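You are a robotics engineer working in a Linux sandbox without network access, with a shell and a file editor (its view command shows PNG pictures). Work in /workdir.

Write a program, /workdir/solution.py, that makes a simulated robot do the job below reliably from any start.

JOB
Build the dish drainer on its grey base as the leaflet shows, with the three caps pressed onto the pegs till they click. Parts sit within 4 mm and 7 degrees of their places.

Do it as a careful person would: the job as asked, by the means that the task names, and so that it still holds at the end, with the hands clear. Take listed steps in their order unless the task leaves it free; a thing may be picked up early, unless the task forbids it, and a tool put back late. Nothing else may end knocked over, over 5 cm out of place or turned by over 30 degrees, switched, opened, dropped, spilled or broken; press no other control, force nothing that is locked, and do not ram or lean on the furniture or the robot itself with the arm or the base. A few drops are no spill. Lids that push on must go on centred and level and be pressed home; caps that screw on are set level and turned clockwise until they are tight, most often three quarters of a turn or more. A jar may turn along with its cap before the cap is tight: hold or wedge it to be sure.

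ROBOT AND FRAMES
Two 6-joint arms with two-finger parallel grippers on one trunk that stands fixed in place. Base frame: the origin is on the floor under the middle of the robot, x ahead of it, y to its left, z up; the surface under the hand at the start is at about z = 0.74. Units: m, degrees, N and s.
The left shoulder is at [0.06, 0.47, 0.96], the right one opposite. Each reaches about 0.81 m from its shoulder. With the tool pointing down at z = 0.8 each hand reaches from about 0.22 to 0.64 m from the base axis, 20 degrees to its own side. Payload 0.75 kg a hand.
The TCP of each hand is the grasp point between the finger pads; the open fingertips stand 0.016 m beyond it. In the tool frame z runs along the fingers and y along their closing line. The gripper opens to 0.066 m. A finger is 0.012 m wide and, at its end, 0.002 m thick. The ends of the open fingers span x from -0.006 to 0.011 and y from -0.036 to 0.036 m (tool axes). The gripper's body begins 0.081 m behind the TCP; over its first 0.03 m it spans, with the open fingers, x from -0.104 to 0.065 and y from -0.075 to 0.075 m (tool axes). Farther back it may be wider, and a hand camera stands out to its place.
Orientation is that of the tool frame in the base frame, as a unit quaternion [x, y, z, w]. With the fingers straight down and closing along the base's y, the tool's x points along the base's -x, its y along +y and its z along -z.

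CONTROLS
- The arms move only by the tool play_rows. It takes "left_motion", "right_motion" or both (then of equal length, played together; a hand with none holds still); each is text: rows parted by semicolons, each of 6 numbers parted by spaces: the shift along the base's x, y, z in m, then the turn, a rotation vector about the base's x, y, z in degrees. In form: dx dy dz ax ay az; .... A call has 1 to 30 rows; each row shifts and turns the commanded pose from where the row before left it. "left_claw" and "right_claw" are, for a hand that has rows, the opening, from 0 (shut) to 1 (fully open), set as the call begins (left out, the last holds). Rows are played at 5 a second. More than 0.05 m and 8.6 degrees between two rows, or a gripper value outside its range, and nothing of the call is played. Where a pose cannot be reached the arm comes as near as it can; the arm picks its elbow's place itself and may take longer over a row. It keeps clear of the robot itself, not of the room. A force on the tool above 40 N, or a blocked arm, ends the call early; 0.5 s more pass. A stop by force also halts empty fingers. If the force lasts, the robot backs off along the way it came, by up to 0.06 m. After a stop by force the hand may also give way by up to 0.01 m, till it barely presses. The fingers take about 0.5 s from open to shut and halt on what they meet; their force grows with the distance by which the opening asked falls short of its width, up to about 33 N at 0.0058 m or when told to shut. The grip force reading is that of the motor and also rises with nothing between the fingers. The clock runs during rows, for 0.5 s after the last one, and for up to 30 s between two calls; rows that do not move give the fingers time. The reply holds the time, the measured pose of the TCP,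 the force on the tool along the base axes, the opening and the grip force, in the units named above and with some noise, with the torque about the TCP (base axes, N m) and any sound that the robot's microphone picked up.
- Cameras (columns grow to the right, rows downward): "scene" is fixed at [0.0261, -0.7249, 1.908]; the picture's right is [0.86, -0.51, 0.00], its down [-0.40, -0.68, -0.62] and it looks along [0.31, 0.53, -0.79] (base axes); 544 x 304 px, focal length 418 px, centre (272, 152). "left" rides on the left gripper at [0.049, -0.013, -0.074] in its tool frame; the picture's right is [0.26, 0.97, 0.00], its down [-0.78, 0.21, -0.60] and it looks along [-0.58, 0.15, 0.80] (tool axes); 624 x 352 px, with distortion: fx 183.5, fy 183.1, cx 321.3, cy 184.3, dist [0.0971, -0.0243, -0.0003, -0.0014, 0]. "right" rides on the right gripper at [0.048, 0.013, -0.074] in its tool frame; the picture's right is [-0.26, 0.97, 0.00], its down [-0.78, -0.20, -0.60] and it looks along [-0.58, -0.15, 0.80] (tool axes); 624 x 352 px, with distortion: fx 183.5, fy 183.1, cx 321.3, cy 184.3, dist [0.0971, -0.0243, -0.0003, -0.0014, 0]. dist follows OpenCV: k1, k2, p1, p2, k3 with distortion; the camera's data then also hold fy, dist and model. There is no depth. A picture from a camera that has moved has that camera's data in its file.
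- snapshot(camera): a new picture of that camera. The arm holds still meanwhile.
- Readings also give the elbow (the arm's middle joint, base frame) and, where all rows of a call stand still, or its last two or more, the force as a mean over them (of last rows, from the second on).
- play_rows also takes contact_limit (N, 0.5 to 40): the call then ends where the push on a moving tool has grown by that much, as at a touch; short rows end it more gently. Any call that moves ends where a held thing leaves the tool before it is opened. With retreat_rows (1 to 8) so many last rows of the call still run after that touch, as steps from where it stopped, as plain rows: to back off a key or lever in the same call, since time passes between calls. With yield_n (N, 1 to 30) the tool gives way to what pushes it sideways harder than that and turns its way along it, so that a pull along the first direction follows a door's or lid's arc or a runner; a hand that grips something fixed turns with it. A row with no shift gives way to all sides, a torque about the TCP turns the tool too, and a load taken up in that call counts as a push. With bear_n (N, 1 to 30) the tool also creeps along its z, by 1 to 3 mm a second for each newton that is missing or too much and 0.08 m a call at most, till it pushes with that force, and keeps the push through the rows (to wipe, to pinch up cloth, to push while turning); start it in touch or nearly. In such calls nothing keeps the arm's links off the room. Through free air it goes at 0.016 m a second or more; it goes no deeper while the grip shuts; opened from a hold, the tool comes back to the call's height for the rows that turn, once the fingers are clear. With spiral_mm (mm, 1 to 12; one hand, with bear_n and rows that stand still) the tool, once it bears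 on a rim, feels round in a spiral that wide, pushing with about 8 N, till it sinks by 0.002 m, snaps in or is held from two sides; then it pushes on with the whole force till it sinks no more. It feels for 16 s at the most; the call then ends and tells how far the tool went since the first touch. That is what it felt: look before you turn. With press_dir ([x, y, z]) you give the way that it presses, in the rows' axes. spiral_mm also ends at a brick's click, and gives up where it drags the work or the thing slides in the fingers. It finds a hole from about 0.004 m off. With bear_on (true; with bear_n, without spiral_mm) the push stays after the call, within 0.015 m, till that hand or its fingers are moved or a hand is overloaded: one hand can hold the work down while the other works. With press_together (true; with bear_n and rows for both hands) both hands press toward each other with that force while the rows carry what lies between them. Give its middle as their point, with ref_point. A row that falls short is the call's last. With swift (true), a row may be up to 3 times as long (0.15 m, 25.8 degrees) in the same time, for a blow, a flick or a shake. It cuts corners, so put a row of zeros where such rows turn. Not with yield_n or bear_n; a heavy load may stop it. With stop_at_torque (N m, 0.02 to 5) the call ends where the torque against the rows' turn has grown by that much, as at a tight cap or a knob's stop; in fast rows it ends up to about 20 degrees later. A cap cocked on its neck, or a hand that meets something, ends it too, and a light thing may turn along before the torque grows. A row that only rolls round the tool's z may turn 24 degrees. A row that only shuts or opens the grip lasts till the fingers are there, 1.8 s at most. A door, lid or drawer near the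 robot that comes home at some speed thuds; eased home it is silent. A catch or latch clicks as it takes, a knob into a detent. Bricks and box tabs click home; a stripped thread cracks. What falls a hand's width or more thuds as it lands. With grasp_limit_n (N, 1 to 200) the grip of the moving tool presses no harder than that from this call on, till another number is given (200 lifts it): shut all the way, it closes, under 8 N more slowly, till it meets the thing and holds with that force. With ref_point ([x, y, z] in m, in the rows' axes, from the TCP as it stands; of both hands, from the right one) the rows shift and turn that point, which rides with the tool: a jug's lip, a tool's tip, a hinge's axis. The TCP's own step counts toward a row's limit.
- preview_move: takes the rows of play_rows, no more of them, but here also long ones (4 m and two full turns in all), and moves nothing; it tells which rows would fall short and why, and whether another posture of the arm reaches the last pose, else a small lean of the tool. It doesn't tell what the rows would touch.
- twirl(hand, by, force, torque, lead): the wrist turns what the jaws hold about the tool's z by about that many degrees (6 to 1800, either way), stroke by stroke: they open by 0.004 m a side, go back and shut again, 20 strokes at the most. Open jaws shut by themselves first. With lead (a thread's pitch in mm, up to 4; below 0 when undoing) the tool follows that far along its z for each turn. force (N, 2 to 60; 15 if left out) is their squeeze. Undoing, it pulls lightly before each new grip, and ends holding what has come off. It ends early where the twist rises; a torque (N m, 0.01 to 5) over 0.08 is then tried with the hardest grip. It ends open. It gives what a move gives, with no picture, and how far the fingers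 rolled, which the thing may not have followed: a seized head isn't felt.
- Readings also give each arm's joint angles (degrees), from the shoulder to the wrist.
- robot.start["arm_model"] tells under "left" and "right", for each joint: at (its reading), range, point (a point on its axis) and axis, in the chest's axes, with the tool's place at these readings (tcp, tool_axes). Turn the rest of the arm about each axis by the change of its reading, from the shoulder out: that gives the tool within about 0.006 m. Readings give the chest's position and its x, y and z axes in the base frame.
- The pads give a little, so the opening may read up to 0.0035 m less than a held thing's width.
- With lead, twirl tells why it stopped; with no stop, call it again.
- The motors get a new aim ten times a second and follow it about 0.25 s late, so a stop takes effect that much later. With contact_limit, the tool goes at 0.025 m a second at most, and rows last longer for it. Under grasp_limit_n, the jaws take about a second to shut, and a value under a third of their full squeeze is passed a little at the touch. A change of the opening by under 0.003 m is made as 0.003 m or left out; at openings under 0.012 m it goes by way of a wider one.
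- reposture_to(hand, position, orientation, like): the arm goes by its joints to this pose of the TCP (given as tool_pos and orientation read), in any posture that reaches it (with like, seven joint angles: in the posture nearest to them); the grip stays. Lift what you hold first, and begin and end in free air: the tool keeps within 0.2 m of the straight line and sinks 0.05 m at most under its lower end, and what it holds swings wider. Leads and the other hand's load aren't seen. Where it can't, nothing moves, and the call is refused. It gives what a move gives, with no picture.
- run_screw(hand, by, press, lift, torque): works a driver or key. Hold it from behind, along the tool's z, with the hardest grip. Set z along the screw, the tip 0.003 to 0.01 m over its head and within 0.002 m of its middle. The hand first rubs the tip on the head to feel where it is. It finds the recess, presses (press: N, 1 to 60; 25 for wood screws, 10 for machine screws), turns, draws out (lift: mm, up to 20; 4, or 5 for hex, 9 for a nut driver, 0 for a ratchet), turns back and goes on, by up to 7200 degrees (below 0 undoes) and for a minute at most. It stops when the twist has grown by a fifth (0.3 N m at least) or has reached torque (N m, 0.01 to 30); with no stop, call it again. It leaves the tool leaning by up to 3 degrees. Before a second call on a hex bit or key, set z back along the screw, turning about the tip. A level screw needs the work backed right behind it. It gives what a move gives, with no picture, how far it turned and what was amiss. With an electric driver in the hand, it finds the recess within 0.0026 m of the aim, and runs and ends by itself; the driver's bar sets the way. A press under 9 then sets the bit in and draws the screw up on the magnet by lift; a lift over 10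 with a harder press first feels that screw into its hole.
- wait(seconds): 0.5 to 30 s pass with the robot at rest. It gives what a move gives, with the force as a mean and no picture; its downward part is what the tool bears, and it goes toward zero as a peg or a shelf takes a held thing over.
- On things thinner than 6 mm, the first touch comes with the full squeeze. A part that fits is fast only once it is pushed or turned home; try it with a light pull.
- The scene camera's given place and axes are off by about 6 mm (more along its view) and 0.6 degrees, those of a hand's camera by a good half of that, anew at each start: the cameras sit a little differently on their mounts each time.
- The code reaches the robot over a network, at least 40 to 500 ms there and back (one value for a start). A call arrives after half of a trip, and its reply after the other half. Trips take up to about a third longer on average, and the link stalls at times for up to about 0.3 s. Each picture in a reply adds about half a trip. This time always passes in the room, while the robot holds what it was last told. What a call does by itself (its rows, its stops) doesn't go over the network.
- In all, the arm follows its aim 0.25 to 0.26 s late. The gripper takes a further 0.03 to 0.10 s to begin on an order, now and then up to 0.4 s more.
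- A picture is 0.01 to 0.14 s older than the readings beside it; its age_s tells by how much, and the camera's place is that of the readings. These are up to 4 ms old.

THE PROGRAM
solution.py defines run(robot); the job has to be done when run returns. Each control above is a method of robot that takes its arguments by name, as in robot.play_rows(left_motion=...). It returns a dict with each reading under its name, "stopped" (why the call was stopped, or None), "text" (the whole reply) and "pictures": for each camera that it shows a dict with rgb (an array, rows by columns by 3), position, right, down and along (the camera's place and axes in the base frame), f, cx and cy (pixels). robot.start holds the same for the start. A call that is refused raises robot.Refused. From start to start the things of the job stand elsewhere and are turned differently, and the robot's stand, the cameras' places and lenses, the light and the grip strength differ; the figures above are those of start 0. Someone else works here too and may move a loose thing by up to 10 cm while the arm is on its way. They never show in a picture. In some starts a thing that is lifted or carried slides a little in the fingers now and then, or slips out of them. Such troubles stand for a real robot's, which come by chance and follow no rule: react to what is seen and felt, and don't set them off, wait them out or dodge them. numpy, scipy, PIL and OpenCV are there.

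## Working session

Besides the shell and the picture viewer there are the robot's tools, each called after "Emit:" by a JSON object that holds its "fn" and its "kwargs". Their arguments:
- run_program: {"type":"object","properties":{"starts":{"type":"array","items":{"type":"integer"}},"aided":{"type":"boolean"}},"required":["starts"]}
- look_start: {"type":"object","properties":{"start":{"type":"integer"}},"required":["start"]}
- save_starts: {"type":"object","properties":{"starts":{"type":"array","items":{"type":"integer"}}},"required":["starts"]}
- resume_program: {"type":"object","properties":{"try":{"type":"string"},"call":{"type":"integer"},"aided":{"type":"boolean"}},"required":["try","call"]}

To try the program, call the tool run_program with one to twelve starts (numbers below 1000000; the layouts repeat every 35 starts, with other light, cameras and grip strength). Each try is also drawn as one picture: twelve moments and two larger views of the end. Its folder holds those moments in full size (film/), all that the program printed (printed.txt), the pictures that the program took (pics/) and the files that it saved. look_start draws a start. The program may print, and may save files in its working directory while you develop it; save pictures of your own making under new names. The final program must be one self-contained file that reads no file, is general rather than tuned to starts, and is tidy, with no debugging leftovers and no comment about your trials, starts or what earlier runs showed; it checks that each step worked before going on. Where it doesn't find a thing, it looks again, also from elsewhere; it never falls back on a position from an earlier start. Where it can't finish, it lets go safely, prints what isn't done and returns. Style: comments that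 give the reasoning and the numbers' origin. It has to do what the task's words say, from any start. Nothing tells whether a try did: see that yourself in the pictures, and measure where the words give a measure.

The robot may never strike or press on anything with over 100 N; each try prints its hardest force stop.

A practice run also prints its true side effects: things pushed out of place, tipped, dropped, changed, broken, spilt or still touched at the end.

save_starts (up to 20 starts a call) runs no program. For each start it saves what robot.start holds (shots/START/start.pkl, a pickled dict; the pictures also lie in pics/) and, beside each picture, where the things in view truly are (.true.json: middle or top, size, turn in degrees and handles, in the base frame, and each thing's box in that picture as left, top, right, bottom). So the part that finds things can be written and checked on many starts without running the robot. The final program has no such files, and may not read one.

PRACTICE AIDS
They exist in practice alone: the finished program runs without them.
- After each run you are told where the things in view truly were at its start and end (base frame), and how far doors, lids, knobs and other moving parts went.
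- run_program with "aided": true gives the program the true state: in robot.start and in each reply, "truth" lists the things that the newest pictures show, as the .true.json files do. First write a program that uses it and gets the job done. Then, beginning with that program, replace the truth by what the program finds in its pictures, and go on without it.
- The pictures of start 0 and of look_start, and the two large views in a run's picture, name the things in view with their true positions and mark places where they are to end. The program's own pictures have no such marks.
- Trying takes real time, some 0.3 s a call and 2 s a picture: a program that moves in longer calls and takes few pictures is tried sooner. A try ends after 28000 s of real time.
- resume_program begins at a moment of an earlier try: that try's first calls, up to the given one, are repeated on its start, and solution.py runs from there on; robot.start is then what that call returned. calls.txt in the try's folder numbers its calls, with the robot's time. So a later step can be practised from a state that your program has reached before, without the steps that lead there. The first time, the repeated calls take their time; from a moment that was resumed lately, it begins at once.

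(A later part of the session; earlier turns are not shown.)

```bash
cd /workdir && cat src/c_picture.py src/d_fit.py
```

```text
# ----------------------------------------------------------------------------
# Pictures
# ----------------------------------------------------------------------------
def soft(x, zero, one):
    """Rises from 0 at 'zero' to 1 at 'one'."""
    return np.clip((x - zero) / (one - zero), 0, 1)


class Picture:
    """A picture with its lens, and for each material a map of how much a pixel looks like it."""
    _rays = {}

    def __init__(self, data):
        self.rgb = np.asarray(data["rgb"], np.float32)
        self.height, self.width = self.rgb.shape[:2]
        self.focal = np.array([data["f"], data.get("fy", data["f"])])
        self.centre = np.array([data["cx"], data["cy"]])
        self.dist = np.array(data.get("dist", np.zeros(5)), float)
        axes = np.c_[data["right"], data["down"], data["along"]]
        self.given = pose(Rotation.from_matrix(axes).as_matrix(), data["position"])
        self.free = np.ones((self.height, self.width), bool)

    def project(self, X):
        """Pixels of points in the camera's frame, and which of them lie in the picture."""
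        z = np.maximum(X[:, 2], 1e-4)
        x, y = X[:, 0] / z, X[:, 1] / z
        r2 = np.minimum(x * x + y * y, 4.0)     # the lens polynomial folds back beyond the corners
        k1, k2, p1, p2, k3 = self.dist
        k = 1 + r2 * (k1 + r2 * (k2 + r2 * k3))
        uv = np.c_[x * k + 2 * p1 * x * y + p2 * (r2 + 2 * x * x), y * k + p1 * (r2 + 2 * y * y) + 2 * p2 * x * y]
        uv = uv * self.focal + self.centre
        inside = (X[:, 2] > 0.01) & (r2 < 3.3) & (uv > 2).all(1) & (uv < (self.width - 3, self.height - 3)).all(1)
        return uv, inside

    def rays(self, uv):
        """Directions in the camera's frame, with z = 1."""
        xy = target = (np.asarray(uv, float) - self.centre) / self.focal
        for _ in range(6):
            xy = xy + 0.9 * (target - (self.project(np.c_[xy, np.ones(len(xy))])[0] - self.centre) / self.focal)
        return np.c_[xy, np.ones(len(xy))]

    def coarse_rays(self):
        """The rays of every second pixel."""
        key = (self.width, self.height, *self.focal, *self.centre)
        if key not in self._rays:
            v, u = np.mgrid[0:self.height:2, 0:self.width:2]
            self._rays[key] = self.rays(np.c_[u.ravel(), v.ravel()] + 0.5).astype(np.float32)
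        return self._rays[key]

    def full_size(self, coarse):
        coarse = coarse.reshape((self.height + 1) // 2, (self.width + 1) // 2)
        return cv2.resize(coarse.astype(np.uint8), (self.width, self.height), interpolation=cv2.INTER_NEAREST)

    def hide(self, hulls, camera, margin):
        """Marks what the hulls cover; 'camera' is the camera's pose in their frame."""
        rays = self.coarse_rays()
        hidden = np.zeros(len(rays), bool)
        for planes in (hull.planes for hull in hulls):
            height = (planes[:, :3] @ camera[:3, 3] + planes[:, 3]).astype(np.float32)
            rate = (planes[:, :3] @ camera[:3, :3]).astype(np.float32) @ rays.T
            t = -height[:, None] / np.where(np.abs(rate) < 1e-9, 1e-9, rate)
            hidden |= np.where(rate < 0, t, 0).max(0) < np.where(rate < 0, np.inf, t).min(0)
        disc = cv2.getStructuringElement(cv2.MORPH_ELLIPSE, (2 * margin + 1,) * 2)
        self.free &= cv2.dilate(self.full_size(hidden), disc) == 0

    def classify(self, on_table):
        """Colours are taken as logarithms against the bare table's, which removes light, shade and cast."""
        self.smooth = cv2.GaussianBlur(self.rgb, (0, 0), 0.6)
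        log = np.log(self.smooth + 6)
        warm, green, light = log[..., 0] - log[..., 2], log[..., 1] - (log[..., 0] + log[..., 2]) / 2, log.mean(2)
        grey = self.free & (np.abs(warm - 0.1) < 0.25) & (np.abs(green - 0.02) < 0.06) & (self.smooth.max(2) < 250)
        bare = grey & on_table
        if bare.sum() < 300:
            bare = grey if grey.sum() >= 300 else self.free
        bare = bare & (light >= np.percentile(light[bare], 30))
        self.white = np.array([np.median(c[bare]) for c in (warm, green, light)])
        warm, green, light = warm - self.white[0], green - self.white[1], light - self.white[2]
        brown = soft(warm, 0.15, 0.38)
        yellow = soft(green - 0.06 * warm, -0.01, 0.03)
        teal = soft(green - 0.5 * warm, 0.22, 0.42) * soft(-warm, 0.12, 0.3)
        self.like = {PINE: brown * yellow, TEAL: teal, WALNUT: brown * (1 - yellow),
                     GREY: soft(-light - 2.0 * np.minimum(warm, 0.2), 0.25, 0.6) * (1 - brown) * (1 - teal)}
        self.bare = soft(-np.abs(warm), -0.22, -0.12) * soft(-np.abs(green), -0.09, -0.05) * soft(light, -1.0, -0.7)
        self.light = light


# ----------------------------------------------------------------------------
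# Fitting models to pictures
# ----------------------------------------------------------------------------
class Node:
    """A pose under a parent node (None: the base frame), with the shape of a part or none."""

    def __init__(self, name, T, parent=None, kind=None):
        self.name, self.T, self.parent, self.kind = name, T, parent, kind
        self.failures = 0
        self.shape = SHAPES.get(kind)

    def world(self):
        return self.T if self.parent is None else self.parent.world() @ self.T

    def chain(self):
        return [self] + ([] if self.parent is None else self.parent.chain())

    def place(self):
        return self.world()[:3, 3]

    def moved(self, value, change):
        return value @ twist(change)


class Angles(Node):
    """Six numbers in the place of a pose."""

    def moved(self, value, change):
        return value + change


def cast(bodies, eye, rays, shrink=0.0):
    """Depth, material and number of the body that each ray (base frame) meets first."""
    depth, material, which = np.full(len(rays), np.inf), np.zeros(len(rays), int), np.full(len(rays), -1)
    for i, body in enumerate(bodies):
        T = body.world()
        d, m = body.shape.cast((eye - T[:3, 3]) @ T[:3, :3], rays @ T[:3, :3], shrink)
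        first = d < depth
        depth[first], material[first], which[first] = d[first], m[first], i
    return depth, material, which


class Outline:
    """The edge points of some bodies that a camera should see, and the materials on both their sides."""

    def __init__(self, picture, camera, bodies, blockers, spacing=3.0):
        self.picture, self.camera, self.bodies = picture, camera, list(bodies)
        C = camera.world()
        eye, rows = C[:3, 3], []
        for i, body in enumerate(self.bodies):
            T = inv(C) @ body.world()
            P, D, kind, step, group = body.shape.contour(inv(T)[:3, 3])
            uv, inside = picture.project(apply(T, P))
            tangent = (picture.project(apply(T, P + D * 1e-4))[0] - uv) * 1e4
            length = np.linalg.norm(tangent, axis=1) * step
            stride = np.clip(spacing / (length + 1e-6), 1, 12).astype(int)
            keep = inside & (np.arange(len(P)) % np.where(kind == HOLE, np.minimum(stride, 2), stride) == 0) & (length > 0.15)
            rows.append((P[keep], D[keep], kind[keep], group[keep], np.full(keep.sum(), i), uv[keep],
                         unit(tangent[keep]), apply(body.world(), P[keep]), D[keep] @ body.world()[:3, :3].T,
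                         np.minimum(length * stride / spacing, 2)[keep]))
        P, D, kind, group, owner, uv, tangent, X, along, share = (np.concatenate(c) for c in zip(*rows))
        keep = picture.free[tuple(np.rint(uv[:, ::-1]).astype(int).T)]
        keep[keep] = cast(blockers, eye, X[keep] - eye, shrink=0.3 * MM)[0] > 1
        k = np.flatnonzero(keep)
        normal = np.c_[-tangent[k, 1], tangent[k, 0]]
        own = (X[k] - eye) @ C[:3, 2]
        across = WIRE_R * unit(np.cross(X[k] - eye, along[k]))
        half = np.abs(((picture.project(apply(inv(C), X[k] + across))[0] - uv[k]) * normal).sum(1)) * (kind[k] == WIRE)
        offsets = np.array([-2.5, -0.4, 0.4, 2.5])[:, None] + np.array([-1, -1, 1, 1])[:, None] * 1.15 * half
        rays = picture.rays((uv[k] + offsets[..., None] * normal).reshape(-1, 2)) @ C[:3, :3].T
        depth, material, which = (a.reshape(4, -1) for a in cast(blockers, eye, rays))
        itself = which == np.array([blockers.index(body) for body in self.bodies])[owner[k]]
        # An edge right beside another one would be confused with it, and steel vanishes before the wood it mirrors.
        clean = (material[0] == material[1]) & (material[2] == material[3])
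        clean &= ((depth > own - 0.012) | itself & (material[0] != material[3])).all(0) | (kind[k] == RIDGE)
        steel = (material == STEEL).any(0) | (kind[k] == WIRE)
        clean &= ~(steel & np.isin(material, (PINE, WALNUT)).any(0)) & ~((kind[k] == WIRE) & (material == STEEL).any(0))
        k = k[clean]
        self.P, self.D, self.kind, self.group, self.owner, self.share = (a[k] for a in (P, D, kind, group, owner, share))
        self.sides, self.range, self.half = material[[0, 3]][:, clean], own[clean], half[clean]
        # The points of one edge share its error of some 0.15 px, against 0.4 px of their own,
        # so a long edge counts for no more than seven points.
        _, edge = np.unique(self.owner * 1000 + self.group, return_inverse=True)
        self.weight = self.share / (1 + np.bincount(edge, self.share)[edge] / 7)

    def locate(self):
        """Pixels and normals at the present poses."""
        C = inv(self.camera.world())
        self.X, self.Xc, Dc = np.zeros((3, len(self.P), 3))
        for i, body in enumerate(self.bodies):
            m = self.owner == i
            T = body.world()
            self.X[m], Dc[m] = apply(T, self.P[m]), self.D[m] @ (C @ T)[:3, :3].T
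        self.Xc = apply(C, self.X)
        self.uv, self.inside = self.picture.project(self.Xc)
        tangent = unit(self.picture.project(self.Xc + Dc * 1e-4)[0] - self.uv)
        self.normal = np.c_[-tangent[:, 1], tangent[:, 0]]

    def jacobian(self, index):
        """How far each point moves along its normal (px) with a twist of each node in 'index'."""
        slope = np.stack([((self.picture.project(self.Xc + e * 1e-5)[0] - self.uv) * self.normal).sum(1) * 1e5
                          for e in np.eye(3)], 1) @ self.camera.world()[:3, :3].T
        J = np.zeros((len(self.P), 6 * len(index)))
        everything = np.ones(len(J), bool)
        terms = [(node, everything, -1) for node in self.camera.chain()]
        terms += [(node, self.owner == i, 1) for i, body in enumerate(self.bodies) for node in body.chain()]
        for node, m, sign in terms:
            if node in index and m.any():
                T = node.world()
                g, lever = slope[m] @ T[:3, :3], (self.X[m] - T[:3, 3]) @ T[:3, :3]
                J[m, 6 * index[node]:6 * index[node] + 6] += sign * np.c_[g, np.cross(lever, g)]
        return J

    def evidence(self, reach):
        """Along each normal, in half pixels out to 'reach': the offsets, the strength of an edge of the
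        expected sort there, and the plain strength, whose peak gives the exact place."""
        picture, pad = self.picture, 6 + int(2 * self.half.max())
        s = np.arange(-2 * int(np.ceil(reach)) - pad, 2 * int(np.ceil(reach)) + pad + 1) / 2
        tangent = np.c_[self.normal[:, 1], -self.normal[:, 0]] * np.where(self.kind == HOLE, 0.3, 1.0)[:, None]

        def sample(image, rows, along=0.0):
            xy = (self.uv[rows, None] + s[:, None] * self.normal[rows, None] + along * tangent[rows, None]).astype(np.float32)
            return cv2.remap(image, xy[..., 0], xy[..., 1], cv2.INTER_LINEAR, borderMode=cv2.BORDER_REPLICATE)

        rows = np.arange(len(self.P))
        colour = sum(sample(picture.smooth, rows, a) for a in (-1.0, 0.0, 1.0)) / 3
        step = np.roll(colour, -1, 1) - np.roll(colour, 1, 1)
        plain = np.sqrt((step ** 2).mean(2))
        rise = step.mean(2)
        hole, ridge = self.kind == HOLE, self.kind == RIDGE
        # Seen from above a ring runs so that its normal points outward, where the wood is lighter.
        plain[hole] = np.maximum(rise[hole], 0)
        if ridge.any():
            grey = colour[ridge].mean(2)
            for w in np.unique(width := np.clip(np.rint(2 * picture.focal[0] * 2.6 * MM / self.range[ridge]), 3, 10).astype(int)):
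                g = ndimage.gaussian_filter1d(grey[width == w], w / 4, axis=1)
                plain[np.flatnonzero(ridge)[width == w]] = np.maximum(g - (np.roll(g, w, 1) + np.roll(g, -w, 1)) / 2, 0)
        wire, width = self.kind == WIRE, np.maximum(np.rint(2 * self.half), 2).astype(int)
        for w in np.unique(width[wire]):
            m = wire & (width == w)
            g = plain[m] / (plain[m] + 8)
            pair = [sum(np.roll(g, k * d, 1) for k in (-1, 1)) / 2 for d in (w, w + 5)]
            strength = np.clip(pair[0] - 0.6 * pair[1], 0, 0.95)
            plain[m] = 8 * strength / (1 - strength)
        gate = np.ones_like(plain)
        for side, sign in ((0, 1), (1, -1)):
            for material, like in picture.like.items():
                m = np.flatnonzero((self.sides[side] == material) & ~wire)
                if len(m):
                    profile = sample(like, m)
                    here, there = np.roll(profile, 4 * sign, 1), np.roll(profile, -5 * sign, 1)
                    alone = (self.sides[1 - side, m] != material)[:, None]
                    if material == GREY:    # shadows on the table are as grey as the tray, but lighter
                        darker = soft(sign * (rise[m] + step[m, :, 0] - step[m, :, 2]), -1, 1)
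                        gate[m] *= np.where(alone & (self.sides[1 - side, m] == TABLE)[:, None], darker * (0.3 + 0.7 * here), 1)
                    else:
                        gate[m] *= np.where(hole[m, None], 1, np.where(alone, here * (1 - 0.9 * there), here ** 0.5))
        xy = self.uv[:, None] + s[:, None] * self.normal[:, None]
        valid = (xy > 1).all(2) & (xy < (picture.width - 2, picture.height - 2)).all(2) & self.inside[:, None]
        valid &= sample(picture.free.astype(np.float32), rows) > 0.5
        # Strength levels off at a clear edge (some 8 grey levels a pixel), so that none outvotes the rest.
        score = valid * gate * plain / (plain + 8)
        return s[pad:-pad], score[:, pad:-pad], plain[:, pad - 1:-pad + 1]

    def match(self, reach):
        """Takes the best edge along each normal as the point's goal; 'reach' may differ by point."""
        reach = np.broadcast_to(reach, len(self.P))
        s, score, plain = self.evidence(reach.max())
        peak = (plain[:, 1:-1] >= plain[:, :-2]) & (plain[:, 1:-1] > plain[:, 2:])
        score = score * peak * (np.abs(s) <= reach[:, None])
        best = np.argmax(score * np.exp(-0.7 * (s / reach[:, None]) ** 2), 1)
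        rows = np.arange(len(best))
        a, b, c = (plain[rows, best + i] for i in range(3))
        self.offset = s[best] + 0.25 * (a - c) / np.minimum(a - 2 * b + c, -1e-6) * peak[rows, best]
        self.goal = self.uv + self.offset[:, None] * self.normal
        self.strength = score[rows, best]

    def creases(self):
        """Edges with one material on both sides: faint, and easily confused with the grain."""
        return (self.sides[0] == self.sides[1]) & (self.kind < 0)

    def residual(self):
        return ((self.goal - self.uv) * self.normal).sum(1)
```

```bash
cd /workdir && cat src/e_kin.py src/f_world.py
```

```text
# ----------------------------------------------------------------------------
# The arms' geometry, as the arm model in robot.start gives it. The six angles
# are: heading, shoulder, elbow, forearm roll, wrist bend and hand roll.
# ----------------------------------------------------------------------------
SHOULDER = {"left": np.array([0.06, 0.47, 0.96]), "right": np.array([0.06, -0.47, 0.96])}
UPPER_ARM, FOREARM, HAND_LENGTH = np.array([0.06, 0.0, 0.3]), 0.3, 0.1997
JOINT_AXES = np.eye(3)[[2, 1, 1, 0, 1, 0]]
TOOL_AXES = np.array([[0.0, 0, 1], [0, 1, 0], [-1, 0, 0]])
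JOINT_LOW = np.array([-175, -104, 2, -175, -105, -175]) * DEG
JOINT_HIGH = np.array([175, 70, 178, 175, 126, 175]) * DEG


def forward(hand, q):
    """The tool's pose, and a point on each joint's axis with that axis."""
    R, p, points, axes = np.eye(3), SHOULDER[hand], [], []
    links = (np.zeros(3), UPPER_ARM, np.zeros(3), (FOREARM, 0, 0), np.zeros(3), (HAND_LENGTH, 0, 0))
    for axis, angle, link in zip(JOINT_AXES, q - np.array([0, 0, np.pi / 2, 0, 0, 0]), links):
        points.append(p)
        axes.append(R @ axis)
        R = R @ rot(axis * angle)
        p = p + R @ link
    return pose(R @ TOOL_AXES, p), np.array(points), np.array(axes)


def jacobian(hand, q):
    """Shift of the TCP and turn of the tool, in base axes, for a turn of each joint."""
    T, points, axes = forward(hand, q)
    return np.c_[np.cross(axes, T[:3, 3] - points), axes].T


def wrist_of(hand, T):
    """From the shoulder to the wrist; T may be a stack of poses."""
    return T[..., :3, 3] - HAND_LENGTH * T[..., :3, 2] - SHOULDER[hand]


def inverse(hand, T, near=None):
    """The angles with the elbow up; the arm is stretched toward what it cannot reach. The wrist may bend
    either way: the one is taken that leaves the forearm's roll nearest to that of 'near', or to zero."""
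    x, y, z = np.moveaxis(wrist_of(hand, T), -1, 0)
    a, d = np.linalg.norm(UPPER_ARM), np.sqrt(x * x + y * y + z * z)
    at_shoulder = np.arccos(np.clip((a * a + d * d - FOREARM ** 2) / (2 * a * d), -1, 1))
    at_elbow = np.arccos(np.clip((d * d - a * a - FOREARM ** 2) / (2 * a * FOREARM), -1, 1))
    crank = np.arctan2(UPPER_ARM[0], UPPER_ARM[2])
    turn, shoulder, elbow = np.arctan2(y, x), np.arctan2(np.hypot(x, y), z) - at_shoulder - crank, at_elbow + crank
    ahead = heading(turn) * np.sin(shoulder + elbow)[..., None] + UP * np.cos(shoulder + elbow)[..., None]
    left = heading(turn + np.pi / 2)
    R = np.stack([ahead, left, np.cross(ahead, left)], -2) @ T[..., :3, :3] @ TOOL_AXES.T
    roll, spin = np.arctan2(R[..., 1, 0], -R[..., 2, 0]), np.arctan2(R[..., 0, 1], R[..., 0, 2])
    other = np.abs(wrap(roll - (0 if near is None else near[3]))) > np.pi / 2
    bend = np.arccos(np.clip(R[..., 0, 0], -1, 1)) * np.where(other, -1, 1)
    return np.stack([turn, shoulder, elbow, wrap(roll + np.pi * other), bend, wrap(spin + np.pi * other)], -1)


def refine(hand, q, T):
    """Angles near q that fit the pose T: a pose is read finer (0.03 mm, 0.04 degrees) than they are (0.03 degrees)."""
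    now, weight = forward(hand, q)[0], 1 / np.repeat([0.03 * MM, 0.04 * DEG], 3)
    J = jacobian(hand, q) * weight[:, None]
    error = np.r_[T[:3, 3] - now[:3, 3], rotvec(T[:3, :3] @ now[:3, :3].T)] * weight
    return q + np.linalg.solve(J.T @ J + np.eye(6) / (0.1 * DEG) ** 2, J.T @ error)


# ----------------------------------------------------------------------------
# What is known: the poses of the parts and the errors of both arms, with one
# covariance over all of them (an iterated Kalman filter on the edges seen).
# ----------------------------------------------------------------------------
TABLE_Z = 0.74


def sigma(x, y, z, rx, ry, rz):
    """Six standard deviations, given in mm and degrees."""
    return np.array([x * MM, y * MM, z * MM, rx * DEG, ry * DEG, rz * DEG])


def level(xy, yaw):
    """The uncertainty of a thing that is known to stand flat."""
    return sigma(xy, xy, 0.15, 0.05, 0.05, yaw)


def adjoint(T):
    """Takes a twist in the frame T to the frame of T's parent."""
    R, (x, y, z) = T[:3, :3], T[:3, 3]
    return np.block([[R, np.array([[0, -z, y], [z, 0, -x], [-y, x, 0]]) @ R], [np.zeros((3, 3)), R]])


class Hand:
    """Where a hand truly is. The task puts it some millimetres and degrees off its readings; an offset for
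    each joint and for the arm's base explains that to 0.5 mm and 0.08 degrees, and 'slack' holds the rest."""
    SLACK = sigma(0.5, 0.5, 0.5, 0.08, 0.08, 0.08)

    def __init__(self, world, name, start):
        self.world, self.name = world, name
        model = start["arm_model"][name]
        read = pose(Rotation.from_matrix(np.array(model["tool_axes"]).T).as_matrix(),
                    np.add(model["tcp"], start["chest position"]))
        self.given_mount = inv(read) @ Picture(start["pictures"][name]).given
        self.tool = Node(name + " tool", read)
        self.base = world.add(Node(name + " base", shift(*SHOULDER[name])), sigma(7, 4, 3, 0.3, 0.3, 0.3))
        self.offsets = world.add(Angles(name + " offsets", np.zeros(6)), np.array([1.2, 0.6, 0.6, 3, 2, 2.8]) * DEG)
        self.slack = world.add(Node(name + " slack", np.eye(4)), self.SLACK)
        self.camera = world.add(Node(name + " camera", self.given_mount, self.tool), sigma(2, 2, 3.5, 0.25, 0.25, 0.25))
        self.q, self.gap = inverse(name, read), start[name + "_finger_gap"]
        self.last_seen = read

    def tool_at(self, q):
        return self.base.T @ shift(*-SHOULDER[self.name]) @ forward(self.name, q + self.offsets.T)[0] @ self.slack.T

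    def nominal(self, T):
        """The true pose T as an arm without errors in base and slack would have to take it."""
        return shift(*SHOULDER[self.name]) @ inv(self.base.T) @ T @ inv(self.slack.T)

    def angles_for(self, T, near=None):
        return inverse(self.name, self.nominal(T), near) - self.offsets.T

    def sensitivity(self, q):
        """The tool's own twist for a change of the base, of the offsets and of the slack."""
        true_q = q + self.offsets.T
        R = forward(self.name, true_q)[0][:3, :3]
        return {self.base: adjoint(inv(self.tool.T) @ self.base.T),
                self.offsets: np.kron(np.eye(2), R.T) @ jacobian(self.name, true_q), self.slack: np.eye(6)}

    def forget_slack(self):
        """The slack holds for one neighbourhood: it fades over 0.15 m or 40 degrees."""
        way = untwist(inv(self.last_seen) @ self.tool.T)
        keep = np.exp(-np.linalg.norm(way[:3]) / 0.15 - np.linalg.norm(way[3:]) / (40 * DEG) - 0.03)
        self.slack.T = twist(keep * untwist(self.slack.T))
        self.world.loosen(self.slack, self.SLACK * np.sqrt(1 - keep ** 2), keep)
        self.last_seen = self.tool.T


class World:
    """'bodies' are the things whose place is known."""

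    def __init__(self):
        self.index, self.P, self.hands, self.bodies = {}, np.zeros((0, 0)), {}, []

    def add(self, node, spread):
        self.index[node] = len(self.index)
        self.P = np.pad(self.P, (0, 6))
        self.loosen(node, spread)
        return node

    def block(self, node):
        return slice(6 * self.index[node], 6 * self.index[node] + 6)

    def loosen(self, node, spread, keep=1.0, axes=None):
        """Adds uncertainty, along the node's own axes or those of the frame 'axes' (given in the node's frame)."""
        b = self.block(node)
        self.P[b] *= keep
        self.P[:, b] *= keep
        A = np.eye(6) if axes is None else adjoint(axes)
        self.P[b, b] += A @ np.diag(np.square(spread)) @ A.T

    def put(self, node, T, spread, parent=None, axes=None):
        """Starts the node afresh at T under 'parent'."""
        node.T, node.parent = T, parent
        self.loosen(node, spread, 0.0, axes)
        self.bodies = [body for body in self.bodies if body is not node] + [node]

    def forget(self, node):
        self.bodies = [body for body in self.bodies if node not in body.chain()]

    def turn_round(self, node):
        """Takes the other end of a symmetric thing for its front."""
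        b, signs = self.block(node), np.array([-1, -1, 1, -1, -1, 1])
        node.T = node.T @ flat(0, 0, np.pi)
        self.P[b] *= signs[:, None]
        self.P[:, b] *= signs

    def spread(self, node):
        return np.sqrt(np.diag(self.P)[self.block(node)])

    def save(self):
        return {node: (node.T, node.parent) for node in self.index}, self.P.copy(), self.bodies

    def restore(self, saved):
        for node, (T, parent) in saved[0].items():
            node.T, node.parent = T, parent
        self.P, self.bodies = saved[1].copy(), saved[2]
        self.pose_hands()

    def shift_from(self, saved, x):
        for node, i in self.index.items():
            node.T = node.moved(saved[0][node][0], x[6 * i:6 * i + 6])

    def pose_hands(self, picture=None):
        """Sets the hands as they stood for that picture, or as they stand now."""
        for name, hand in self.hands.items():
            hand.tool.T = hand.tool_at(hand.q if picture is None else picture.angles[name])

    def take(self, hand, data):
        """Makes a picture ready for use."""
        picture = Picture(data)
        hand.q = refine(hand.name, hand.q, picture.given @ inv(hand.given_mount))
        picture.hand, picture.gap = hand, hand.gap
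        picture.angles = {name: h.q.copy() for name, h in self.hands.items()}
        self.pose_hands()
        hand.forget_slack()
        self.pose_hands()
        self.prepare(picture)
        return picture

    def prepare(self, picture):
        hand = picture.hand
        C = hand.camera.world()
        picture.free[:] = True
        picture.hide(fingers(round(picture.gap / MM)), hand.camera.T, 4 + int(2.5 * self.spread(hand.camera)[:2].max() / MM))
        for other in self.hands.values():
            seen_from = inv(other.tool.T) @ C
            if other is not hand and np.linalg.norm(seen_from[:3, 3]) < 0.55:
                picture.hide(fingers(round(other.gap / MM)) + PALM, seen_from, 4)
        rays = picture.coarse_rays() @ C[:3, :3].T
        x, y, _ = (C[:3, 3] + rays * ((TABLE_Z - C[2, 3]) / np.minimum(rays[:, 2:], -1e-3))).T
        picture.classify(picture.full_size((np.abs(x - 0.52) < 0.24) & (np.abs(y) < 0.6)) > 0)

    def render(self, picture, bodies=None, shrink=0.0):
        """Depth, material and body for every second pixel."""
        self.pose_hands(picture)
        C = picture.hand.camera.world()
        return cast(self.bodies if bodies is None else bodies, C[:3, 3], picture.coarse_rays() @ C[:3, :3].T, shrink)

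    def support(self, picture, bodies=None):
        """For each body, how many pixels it should fill and which share of them has its colour."""
        bodies = self.bodies if bodies is None else bodies
        _, material, which = self.render(picture, bodies, shrink=1.5 * MM)
        pixels, coloured = np.zeros((2, len(bodies)))
        for kind, like in picture.like.items():
            m = (material == kind) & picture.free[::2, ::2].ravel()
            pixels += 4 * np.bincount(which[m], minlength=len(bodies))
            coloured += 4 * np.bincount(which[m], like[::2, ::2].ravel()[m] > 0.3, len(bodies))
        self.pose_hands()
        return {body: (n, k / max(n, 1)) for body, n, k in zip(bodies, pixels, coloured)}

    def rows(self, outline):
        """How far each edge point moves along its normal with each of the unknowns."""
        hands = list(self.hands.values())
        columns = {**self.index, **{hand.tool: len(self.index) + i for i, hand in enumerate(hands)}}
        J = outline.jacobian(columns)
        for hand in hands:
            of_tool = J[:, 6 * columns[hand.tool]:6 * columns[hand.tool] + 6]
            if of_tool.any():
                for node, M in hand.sensitivity(outline.picture.angles[hand.name]).items():
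                    J[:, self.block(node)] += of_tool @ M
        return J[:, :len(self.P)]

    def outline(self, picture, bodies):
        self.pose_hands(picture)
        outline = Outline(picture, picture.hand.camera, bodies, self.bodies)
        outline.locate()
        return outline

    def blur(self, J, P=None):
        """How unsure each point's place is, in pixels."""
        return np.sqrt(np.maximum(((J @ (self.P if P is None else P)) * J).sum(1), 0))

    def scan(self, pictures, bodies):
        """Where the expectation is too vague for the nearest edge to be the right one: tries many poses
        within it against all edges near by, and draws the next ones round the best."""
        views = []
        for picture in pictures:
            o = self.outline(picture, bodies)
            if len(o.P) > 5:
                J = self.rows(o)
                s, score, _ = o.evidence(np.clip(3 * self.blur(J).max(), 3, 45))
                views.append((J, s[0], score * (o.weight * ~o.creases())[:, None]))
        if not views:
            return np.zeros(len(self.P))
        values, vectors = np.linalg.eigh(self.P)
        root = vectors * np.sqrt(np.maximum(values, 0))
        _, reach, ways = np.linalg.svd(np.vstack([v[0] for v in views]) @ root, full_matrices=False)
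        basis = root @ ways[:8].T
        scale = reach[0] / np.sqrt(sum(len(v[0]) for v in views))
        random, mean, spread = np.random.default_rng(0), np.zeros(basis.shape[1]), np.eye(basis.shape[1])
        for width in np.geomspace(max(scale / 4, 0.7), 0.7, 5):
            z = random.multivariate_normal(mean, spread, 1200)
            z[0] = mean
            total = -0.15 * (z ** 2).sum(1)
            for J, first, score in views:
                wide = ndimage.gaussian_filter1d(ndimage.maximum_filter1d(score, int(2 * width) | 1, axis=1), width, axis=1)
                at = np.rint(2 * (z @ (J @ basis).T - first)).astype(int)
                total += np.pad(wide, ((0, 0), (1, 1)))[np.arange(len(J)), np.clip(at + 1, 0, wide.shape[1] + 1)].sum(1)
            best = z[np.argsort(-total)[:40]]
            mean = best[0]
            spread = (best - mean).T @ (best - mean) / len(best) + 1e-6 * np.eye(len(mean))
        return basis @ mean

    def fit(self, pictures, bodies, scan=False, guess=None):
        """Takes the bodies' edges in. Returns for each body how much of it shows, and which share of that fits."""
        saved, eye = self.save(), np.eye(len(self.P))
        x = self.scan(pictures, bodies) if scan else np.zeros(len(eye)) if guess is None else guess
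        self.shift_from(saved, x)
        H, outlines, widest = np.zeros_like(eye), [], 6.0 if scan or guess is not None else 14.0
        for narrowing in range(6):
            outlines = [o for o in (self.outline(p, bodies) for p in pictures) if len(o.P) > 2]
            for o in outlines:
                self.pose_hands(o.picture)
                o.reach = np.clip(3 * self.blur(self.rows(o)) + 1.5, 2, max(widest, 2))
                o.match(o.reach)
            for iteration in range(3):
                H, g = np.zeros_like(eye), np.zeros(len(eye))
                for o in outlines:
                    self.pose_hands(o.picture)
                    o.locate()
                    J, e, c = self.rows(o), o.residual(), np.maximum(o.reach / (2 + 1.5 * iteration), 0.45)
                    w = o.strength * o.weight / (c * (1 + (e / c) ** 2)) ** 2 * np.where(o.creases(), 0.15 * (o.reach < 3), 1)
                    H += J.T @ (J * w[:, None])
                    g += J.T @ (w * e)
                x = np.linalg.solve(eye + self.P @ H, self.P @ (g + H @ x))
                self.shift_from(saved, x)
            widest = 0.55 * max((np.percentile(o.reach, 90) for o in outlines), default=0)
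            if widest < 1.2 and narrowing:
                break
        self.P = np.linalg.solve(eye + self.P @ H, self.P)
        self.P = (self.P + self.P.T) / 2
        shown, fitting = np.zeros((2, len(bodies)))
        for o in outlines:
            self.pose_hands(o.picture)
            o.locate()
            weight = o.weight * ~o.creases()
            shown += np.bincount(o.owner, weight, len(bodies))
            fitting += np.bincount(o.owner, weight * (np.abs(o.residual()) < 0.9) * (o.strength > 0.12), len(bodies))
        self.outlines = outlines
        self.pose_hands()
        return {body: (n, k / max(n, 1e-6)) for body, n, k in zip(bodies, shown, fitting)}

    def refit(self, pictures, before, spreads):
        """Fits everything anew to all these pictures at once, from what was known of the hands 'before' them.
        That outvotes an early mistake, which would stay in a fit picture by picture."""
        guess, self.P = np.zeros(len(self.P)), before[1].copy()
        for node in self.index:
            if node in self.bodies:
                self.loosen(node, spreads(node), 0.0)
            elif node.kind is None:
                old = before[0][node][0]
                guess[self.block(node)], node.T = node.T - old if isinstance(node, Angles) else untwist(inv(old) @ node.T), old
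        return self.fit(pictures, self.bodies, guess=guess)

    def fit_mount(self, hand, pictures):
        """Finds the camera's place on the hand from the open fingers. In the mean of several pictures
        they stay sharp while the background blurs."""
        grey = cv2.GaussianBlur(np.mean([p.rgb.mean(2) for p in pictures], 0), (0, 0), 0.6)
        lens, edges = pictures[0], np.repeat(FINGER_EDGES, (4, 14, 14), 0)
        along = np.r_[np.linspace(0.2, 0.8, 4), np.linspace(0.08, 0.92, 14), np.linspace(0.08, 0.92, 14)][:, None]
        points = edges[:, 0] + along * (edges[:, 1] - edges[:, 0]) + (0, lens.gap / 2, 0)
        points, ahead = (np.vstack([p, p * (1, -1, 1)]) for p in (points, points + 0.001 * (edges[:, 1] - edges[:, 0])))
        side = np.repeat([1, -1], len(edges))[:, None]
        b, saved = self.block(hand.camera), self.save()

        def pixels(x, which=points):
            return lens.project(apply(inv(saved[0][hand.camera][0] @ twist(x)), which))[0]

        def contrast(uv, normal):
            """How much lighter it is just outside the finger than just inside."""
            out, inside = ((uv + k * normal).astype(np.float32) for k in (0.5, -0.5))
            return np.maximum(cv2.remap(grey, out[..., 0], out[..., 1], cv2.INTER_LINEAR)
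                              - cv2.remap(grey, inside[..., 0], inside[..., 1], cv2.INTER_LINEAR), 0)

        x, H, eye = np.zeros(len(self.P)), np.zeros_like(self.P), np.eye(len(self.P))
        normal = unit(pixels(x[b], ahead) - pixels(x[b]))[:, ::-1] * (-1, 1) * side
        # A millimetre is 2.5 px this close, so the search begins on a grid over three sigmas.
        grid = np.array(list(itertools.product(np.arange(-7, 7.1, 0.7), np.arange(-7, 7.1, 0.7), np.arange(-10, 11, 2)))) * MM
        seen = lens.project((apply(inv(hand.camera.T), points) - grid[:, None]).reshape(-1, 3))[0].reshape(len(grid), -1, 2)
        rise = contrast(seen, 3 * normal)
        x[b][:3] = grid[np.argmax((rise / (rise + 25)).sum(1))]
        for reach in (4, 3, 2, 2):
            uv = pixels(x[b])
            s = np.arange(-2 * reach - 1, 2 * reach + 2) / 2
            rise = contrast(uv[:, None] + s[:, None] * normal[:, None], normal[:, None])
            best = np.argmax((rise * np.exp(-0.5 * (s / reach) ** 2))[:, 1:-1], 1) + 1
            lo, top, hi = (rise[np.arange(len(best)), best + i] for i in (-1, 0, 1))
            goal = uv + (s[best] + np.clip(0.25 * (lo - hi) / np.minimum(lo - 2 * top + hi, -1e-6), -0.5, 0.5))[:, None] * normal
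            J = np.stack([((pixels(x[b] + 1e-6 * d) - uv) * normal).sum(1) * 1e6 for d in np.eye(6)], 1)
            for iteration in range(3):
                e, c = ((goal - pixels(x[b])) * normal).sum(1), max(0.5, reach / (2 + 1.5 * iteration))
                w = 0.2 * top / (top + 8) / (c * (1 + (e / c) ** 2)) ** 2
                H[b, b], g = J.T @ (J * w[:, None]), np.zeros(len(x))
                g[b] = J.T @ (w * e)
                x = np.linalg.solve(eye + self.P @ H, self.P @ (g + H @ x))
        share = np.mean(np.abs(e) < 0.8)
        if share > 0.7:
            self.shift_from(saved, x)
            self.P = np.linalg.solve(eye + self.P @ H, self.P)
            self.pose_hands()
        return share
```

```bash
cd /workdir && cat src/g_arm.py src/h_find.py
```

```text
# ----------------------------------------------------------------------------
# Driving an arm. Each joint is a spring with dry friction: its command has to
# lead it by the sag under its load, plus a band of play toward where it goes.
# ----------------------------------------------------------------------------
GIVE = np.array([0.2, 0.14, 0.15, 0.4, 0.4, 0.8]) * DEG     # turn of each joint per N m
REACH = 0.586           # shoulder to wrist; the straight arm's 0.606 leaves no room to steer
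FULL_GAP = 0.066
STILL = np.array([0.03, 0.04, 0.06, 0.1, 0.08, 0.15]) * DEG    # not worth a move: each is some 0.3 mm at the tool


class Stopped(Exception):
    """A move ended early."""


def weight_torques(hand, q):
    """What the links' weights (0.8, 0.7 and 0.8 kg explain the sag) do to the joints."""
    T, points, axes = forward(hand, q)
    masses = ((1, (points[1] + points[2]) / 2, 0.8), (2, (points[2] + points[4]) / 2, 0.7), (3, points[4] + 0.09 * T[:3, 2], 0.8))
    return np.array([sum(9.81 * m * axes[j] @ np.cross(UP, at - points[j]) for link, at, m in masses if link >= j)
                     for j in range(3)] + [0, 0, 0])


class Arm(Hand):
    def __init__(self, world, name, robot):
        super().__init__(world, name, robot.start)
        self.robot = robot
        self.read(robot.start)
        self.claw, self.wide = 1.0, np.zeros(6)
        self.lose_command()

    def read(self, reply):
        name, mirror = self.name, -1 if self.name == "left" else 1
        angles = np.delete(reply[name + "_joint angles"], 2) * DEG * (mirror, 1, 1, mirror, 1, mirror)
        self.q = refine(name, angles, pose(Rotation.from_quat(reply[name + "_orientation"]).as_matrix(), reply[name + "_tool_pos"]))
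        self.gap, self.force = reply[name + "_finger_gap"], np.array(reply[name + "_contact_force"])
        self.tool.T = self.tool_at(self.q)
        self.heard = " ".join(line for line in reply.get("text", "").splitlines() if line.startswith("heard"))

    def sag_and_play(self, q):
        """The shoulder's friction grows with its load; the bands were measured in small steps to and fro."""
        load = weight_torques(self.name, q)
        return -GIVE * load, np.array([0.3, 0.11 * abs(load[1]) + 0.03, 0.58, 0.1, 0.1, 0.36]) * DEG + self.wide

    def lose_command(self):
        """At the start and after a stop the command is not known exactly."""
        self.bias, self.side = np.zeros(6), np.zeros(6)
        self.command = forward(self.name, self.q + self.sag_and_play(self.q)[0])[0]

    def lead(self):
        return refine(self.name, refine(self.name, self.q, self.command), self.command) - self.q

    def play(self, commands, still=0, **options):
        """Takes the command through these poses, in rows that stay under the limits of 0.05 m and 8.6 degrees."""
        rows = []
        for T in commands:
            step = np.r_[T[:3, 3] - self.command[:3, 3], rotvec(T[:3, :3] @ self.command[:3, :3].T) / DEG]
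            n = 1 + int(max(np.linalg.norm(step[:3]) / 0.049, np.linalg.norm(step[3:]) / 8.5))
            rows += [step / n] * n
            self.command = T
        rows += [np.zeros(6)] * still
        for i in range(0, len(rows), 30):
            text = ";".join(" ".join("%.6f" % v for v in row) for row in rows[i:i + 30])
            reply = self.robot.play_rows(**{self.name + "_motion": text, self.name + "_claw": self.claw}, **options)
            for arm in self.world.hands.values():
                arm.read(reply)
            if reply["stopped"] or "out of reach" in reply["text"]:
                self.lose_command()
                raise Stopped(reply["stopped"] or "out of reach")
        return reply

    def follow(self, path, still=0, learn=True, push=np.zeros(6)):
        """Takes the joints through these readings. In free air, what is left of the lead is learnt as bias.
        'push' is a force and a torque that the tool is to exert at the end."""
        before, last, side, commands = self.q, self.q.copy(), self.side.copy(), []
        for i, q in enumerate(path):
            moving = np.abs(q - last) > STILL
            side[moving], last[moving] = np.sign(q - last)[moving], q[moving]
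            sag, play = self.sag_and_play(q)
            strain = GIVE * (push @ jacobian(self.name, q)) * (i + 1) / len(path)
            commands.append(forward(self.name, last + sag + self.bias + play * side + strain)[0])
        self.play(commands, still)
        self.side = side
        if learn:
            short = (last - self.q) * (last != before)
            far = np.abs(last - before).max() > 8 * DEG
            self.bias += short * (0.6 if far else np.array([0.4, 0.4, 0.35, 0.25, 0.25, 0.25]))
            self.wide += short * side * (0.03 if far else 0.08)

    def line(self, T, step=0.02, still=0, learn=True):
        """Straight to the true pose T."""
        A = self.tool_at(self.q)
        way, turn = T[:3, 3] - A[:3, 3], rotvec(T[:3, :3] @ A[:3, :3].T)
        n = 1 + int(max(np.linalg.norm(way) / step, np.linalg.norm(turn) / (6 * DEG)))
        self.through([pose(rot(turn * s) @ A[:3, :3], A[:3, 3] + way * s) for s in np.arange(1, n + 1) / n], still, learn)

    def glide(self, way, rows=1):
        """Shifts the command without turning it: each turn makes the wrist jump by some tenths of a degree.
        That is exact as long as no joint has to reverse."""
        before = self.q
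        self.play([shift(*way * (i + 1) / rows) @ self.command for i in range(rows)])
        self.side = np.where(np.abs(self.q - before) > STILL, np.sign(self.q - before), self.side)

    def miss(self, T, lever=0.05):
        way = untwist(inv(T) @ self.tool_at(self.q))
        return np.linalg.norm(way[:3]) + lever * np.linalg.norm(way[3:])

    def settle(self, T, within=0.7 * MM, step=0.02):
        """The motors' aims come in steps of about 0.5 mm at the tool, so there is no coming nearer than that."""
        for _ in range(4):
            self.line(T, step)
            if self.miss(T) < within:
                break

    def pull_in(self, T):
        """T, drawn level toward the shoulder as far as it is out of reach."""
        w = wrist_of(self.name, self.nominal(T))
        over = np.hypot(*w[:2]) - np.sqrt(max(REACH ** 2 - w[2] ** 2, 0.01))
        return shift(*-unit(w[:2]) * max(over, 0)) @ T

    def across(self, A, B, step=0.035):
        """Poses after A up to B. Lean and turn change apart, so that what is level at both ends stays level,
        and the turn goes the way round that the hand's joint allows."""
        ends = []
        for T in (A, B):
            R = T[:3, :3] @ pointing()
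            turn = np.arctan2(R[1, 0] - R[0, 1], R[0, 0] + R[1, 1])
            azimuth = np.arctan2(*wrist_of(self.name, T)[1::-1])
            ends.append(np.r_[T[:3, 3], rotvec(rot(-turn * UP) @ R), azimuth + wrap(turn - azimuth)])
        change = ends[1] - ends[0]
        n = 1 + int(max(np.linalg.norm(change[:3]) / step, np.linalg.norm(change[3:]) / (7 * DEG)))
        return [self.pull_in(pose(rot(v[6] * UP) @ rot(v[3:6]) @ pointing(), v[:3]))
                for v in np.linspace(*ends, n + 1)[1:]]

    def climb(self, T, z, start=None):
        """Straight up or down over T to the height z, in steps that begin and end short."""
        start = T[2, 3] if start is None else start
        s = np.linspace(0, 1, 3 + int(abs(z - start) / 0.03))[1:]
        self.through([self.pull_in(shift(0, 0, start - T[2, 3] + (z - start) * k) @ T) for k in s * s * (3 - 2 * s)])

    def through(self, poses, still=0, learn=True):
        self.follow(list(itertools.accumulate(poses, lambda q, P: self.angles_for(P, q), initial=self.q))[1:], still, learn)

    def grip(self, gap, rows=3):
        self.claw = float(np.clip(gap / FULL_GAP, 0, 1))
        self.play([], rows)

    def look(self):
        return self.world.take(self, self.robot.snapshot(camera=self.name)["pictures"][self.name])


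# ----------------------------------------------------------------------------
# Finding things: the pictures are laid onto a level plane, where a part's
# outline from above is tried at every place and heading.
# ----------------------------------------------------------------------------
CELL = 0.003


class Plane:
    """A grid of cells between two corners."""

    def __init__(self, low, high, cell=CELL):
        self.low, self.cell = np.array(low[:2], float), cell
        self.size = tuple(np.ceil((np.array(high[:2]) - self.low) / cell).astype(int))
        self.xy = self.low + cell * np.stack(np.indices(self.size), -1)

    def lay(self, world, pictures, z, image, hidden=None):
        """The mean of image(picture) at the height z, and whether each cell was seen. Near and steep views count most."""
        points = np.c_[self.xy.reshape(-1, 2), np.full(np.prod(self.size), z)].astype(np.float32)
        total, weights = np.zeros((2, *self.size), np.float32)
        for picture in pictures:
            world.pose_hands(picture)
            C = picture.hand.camera.world()
            X = apply(inv(C), points)
            uv, inside = picture.project(X)
            uv = uv.reshape(*self.size, 2).astype(np.float32)
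            seen = inside.reshape(self.size) & (cv2.remap(picture.free.astype(np.uint8), uv, None, cv2.INTER_NEAREST) > 0)
            if hidden is not None:
                seen &= cv2.remap(hidden[picture], uv / 2, None, cv2.INTER_NEAREST) > X[:, 2].reshape(self.size) - 0.01
            weight = seen * (0.3 * (C[2, 3] - z) / (X * X).sum(1)).reshape(self.size) ** 2
            total += weight * cv2.remap(image(picture), uv, None, cv2.INTER_LINEAR)
            weights += weight
        world.pose_hands()
        return total / (weights + 1e-9), np.minimum(weights / 0.02, 1)

    def at(self, values, points):
        """The values of the cells under these points; 0 outside."""
        cell = np.rint((np.asarray(points)[..., :2] - self.low) / self.cell).astype(int)
        inside = ((cell >= 0) & (cell < self.size)).all(-1)
        return values[tuple(np.moveaxis(np.clip(cell, 0, np.subtract(self.size, 1)), -1, 0))] * inside


def align(world, pictures, plane):
    """A first fit of the arms' errors that needs no model: laid onto the table, all pictures have to show the same
    patches of pine, of grey and of things at all. They start up to 5 cm apart, so the patches are blurred at first."""
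    saved, x, eye = world.save(), np.zeros(len(world.P)), np.eye(len(world.P))
    columns = np.flatnonzero(np.diag(world.P))
    for blur in np.geomspace(0.03, 0.007, 8):
        H, g = np.zeros_like(eye), np.zeros(len(eye))
        for height, image in ((0.014, lambda p: p.like[PINE]), (0.012, lambda p: p.like[GREY]), (0.008, lambda p: 1 - p.bare)):
            z = TABLE_Z + height
            value, seen = np.moveaxis([plane.lay(world, [picture], z, image) for picture in pictures], 1, 0)
            value, seen = (ndimage.gaussian_filter(a, blur / plane.cell, axes=(1, 2)) for a in (value * seen, seen))
            value, weight = value / (seen + 1e-6), seen ** 4 + 1e-9
            mean = np.average(value, 0, weight)
            slope = np.stack([np.average(d, 0, weight) for d in np.gradient(value, plane.cell, axis=(1, 2))], -1)
            used = (np.linalg.norm(slope, axis=-1) > 0.06 / blur) & (np.sort(weight, 0)[-2] > 0.01)
            X, slope, e = np.c_[plane.xy[used], np.full(used.sum(), z)], slope[used], (value - mean)[:, used]
            J = np.zeros((len(pictures), len(X), len(eye)))
            for rows, picture in zip(J, pictures):
                world.pose_hands(picture)
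                ray, T = X - picture.hand.camera.place(), picture.hand.tool.T
                way = np.c_[slope, -(slope * ray[:, :2]).sum(1) / ray[:, 2]] @ T[:3, :3]
                for node, M in picture.hand.sensitivity(picture.angles[picture.hand.name]).items():
                    rows[:, world.block(node)] = np.c_[way, np.cross(apply(inv(T), X), way)] @ M
            # Cells within some four blurs of each other count as one, which is sure to a quarter of a full step.
            weight = weight[:, used] / (1 + (e / 0.15) ** 2) * (plane.cell / (4 * blur) / 0.25) ** 2
            J = J[..., columns]
            J = (J - (J * weight[..., None]).sum(0) / weight.sum(0)[:, None]).reshape(-1, len(columns))
            H[np.ix_(columns, columns)] += J.T @ (J * weight.reshape(-1, 1))
            g[columns] += J.T @ (weight * e).ravel()
        x = np.linalg.solve(eye + world.P @ H, world.P @ (g + H @ x))
        world.shift_from(saved, x)
    world.P = np.linalg.solve(eye + world.P @ H / 4, world.P)
    world.pose_hands()


def outline_from_above(shape, rest):
    """A part lying in the pose 'rest': its own colour's cells round their middle, and that middle."""
    half = int(np.linalg.norm(shape.high - shape.low) / CELL) + 8
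    xy = CELL * (np.stack(np.indices((2 * half + 1,) * 2), -1).reshape(-1, 2) - half)
    hits = []
    for z in (50.0, -50.0):     # from so far off the rays are as good as parallel
        depth, material = shape.cast(apply(inv(rest), z * UP), np.c_[xy, np.full(len(xy), -z)] @ rest[:3, :3])
        hits.append(z * (1 - depth[material == shape.material]))
        cells = (material == shape.material).reshape(2 * half + 1, -1)
    middle = np.rint(np.argwhere(cells).mean(0)).astype(int)
    size = int(np.linalg.norm(np.argwhere(cells) - middle, axis=1).max()) + 7
    cells = np.pad(cells, size)[middle[0]:middle[0] + 2 * size + 1, middle[1]:middle[1] + 2 * size + 1]
    return cells, np.r_[(middle - half) * CELL, (hits[0].mean() + hits[1].mean()) / 2]


def find(world, pictures, kind, plane, rest=shift(0, 0, TABLE_Z), known=None, allowed=1.0, count=4):
    """The best poses of a part that lies like 'rest', with their scores: 1.5 where its colour fills the
    outline and no more, 0.5 in a wide patch of that colour. What known bodies explain counts for nothing."""
    shape = SHAPES[kind]
    cells, middle = outline_from_above(shape, rest)
    outside = ndimage.distance_transform_edt(~cells)
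    ring = (outside > 1.5) & (outside < 5.5)
    template = (cells / cells.sum() - 0.5 * ring / ring.sum()).astype(np.float32)
    hidden = {}
    for picture in pictures:
        depth, material, _ = (a.reshape(-1, (picture.width + 1) // 2) for a in world.render(picture, known))
        hidden[picture] = np.where(ndimage.binary_dilation(material == shape.material), 0, np.minimum(depth, 9)).astype(np.float32)
    like, seen = plane.lay(world, pictures, middle[2], lambda p: p.like[shape.material], hidden)
    evidence = ((2 * soft(like, 0.1, 0.6) - 1) * seen).astype(np.float32)
    radius = len(cells) // 2
    turns = 1 if ring.sum() and np.ptp(np.linalg.norm(np.argwhere(ring) - radius, axis=1)) < 5.5 else int(1.2 * radius)
    best, best_yaw = np.full(plane.size, -9.0), np.zeros(plane.size)
    for yaw in np.arange(turns) * np.pi / turns:
        turned = cv2.warpAffine(template, cv2.getRotationMatrix2D((radius, radius), yaw / DEG, 1), template.shape)
        score = cv2.filter2D(evidence, -1, turned, borderType=cv2.BORDER_CONSTANT)
        best_yaw[score > best], best = yaw, np.maximum(best, score)
    best = np.where(allowed, best, -9)
    peaks = np.argwhere(best == ndimage.maximum_filter(best, 7))
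    peaks = peaks[np.argsort(-best[tuple(peaks.T)])[:count]]
    return [(best[i, j], flat(*plane.xy[i, j], best_yaw[i, j]) @ shift(*-middle[:2]) @ rest) for i, j in peaks]


def best_views(world, pictures, body, count):
    """The pictures that show most of the body."""
    shown = []
    for picture in pictures:
        world.pose_hands(picture)
        C = picture.hand.camera.world()
        X = apply(inv(C) @ body.world(), body.shape.P)
        uv, inside = picture.project(X)
        inside[inside] = picture.free[tuple(uv[inside, ::-1].astype(int).T)]
        shown.append(inside.mean() * (C[2, 3] - TABLE_Z) / (X * X).sum(1).mean())
    world.pose_hands()
    return [pictures[i] for i in np.argsort(shown)[::-1][:count] if shown[i] > 0.3 * max(shown)]


def colour_share(world, pictures, body):
    """Which share of what should show of the body has its colour; each picture that shows it has one vote."""
    seen = [world.support(picture)[body] for picture in pictures]
    shares = [share for pixels, share in seen if pixels >= 12]
    return np.mean(shares) if shares else 0.0


def hole_contrast(world, pictures, shape, T):
    """How much darker than the wood beside them the pictures are where a rail at T would have its holes."""
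    contrasts = []
    for picture in pictures:
        world.pose_hands(picture)
        for hole in shape.holes:
            points = hole + np.array([(0, 0, 0), (-0.012, 0, 0), (0.012, 0, 0)])
            uv, inside = picture.project(apply(inv(picture.hand.camera.world()) @ T, points))
            if inside.all() and picture.free[tuple(uv[:, ::-1].astype(int).T)].all():
                light = ndimage.map_coordinates(picture.light, uv[:, ::-1].T, order=1)
                contrasts.append(np.clip(light[1:].min() - light[0], -0.1, 0.3))
    world.pose_hands()
    return np.sum(contrasts) / (len(contrasts) + 1)
```

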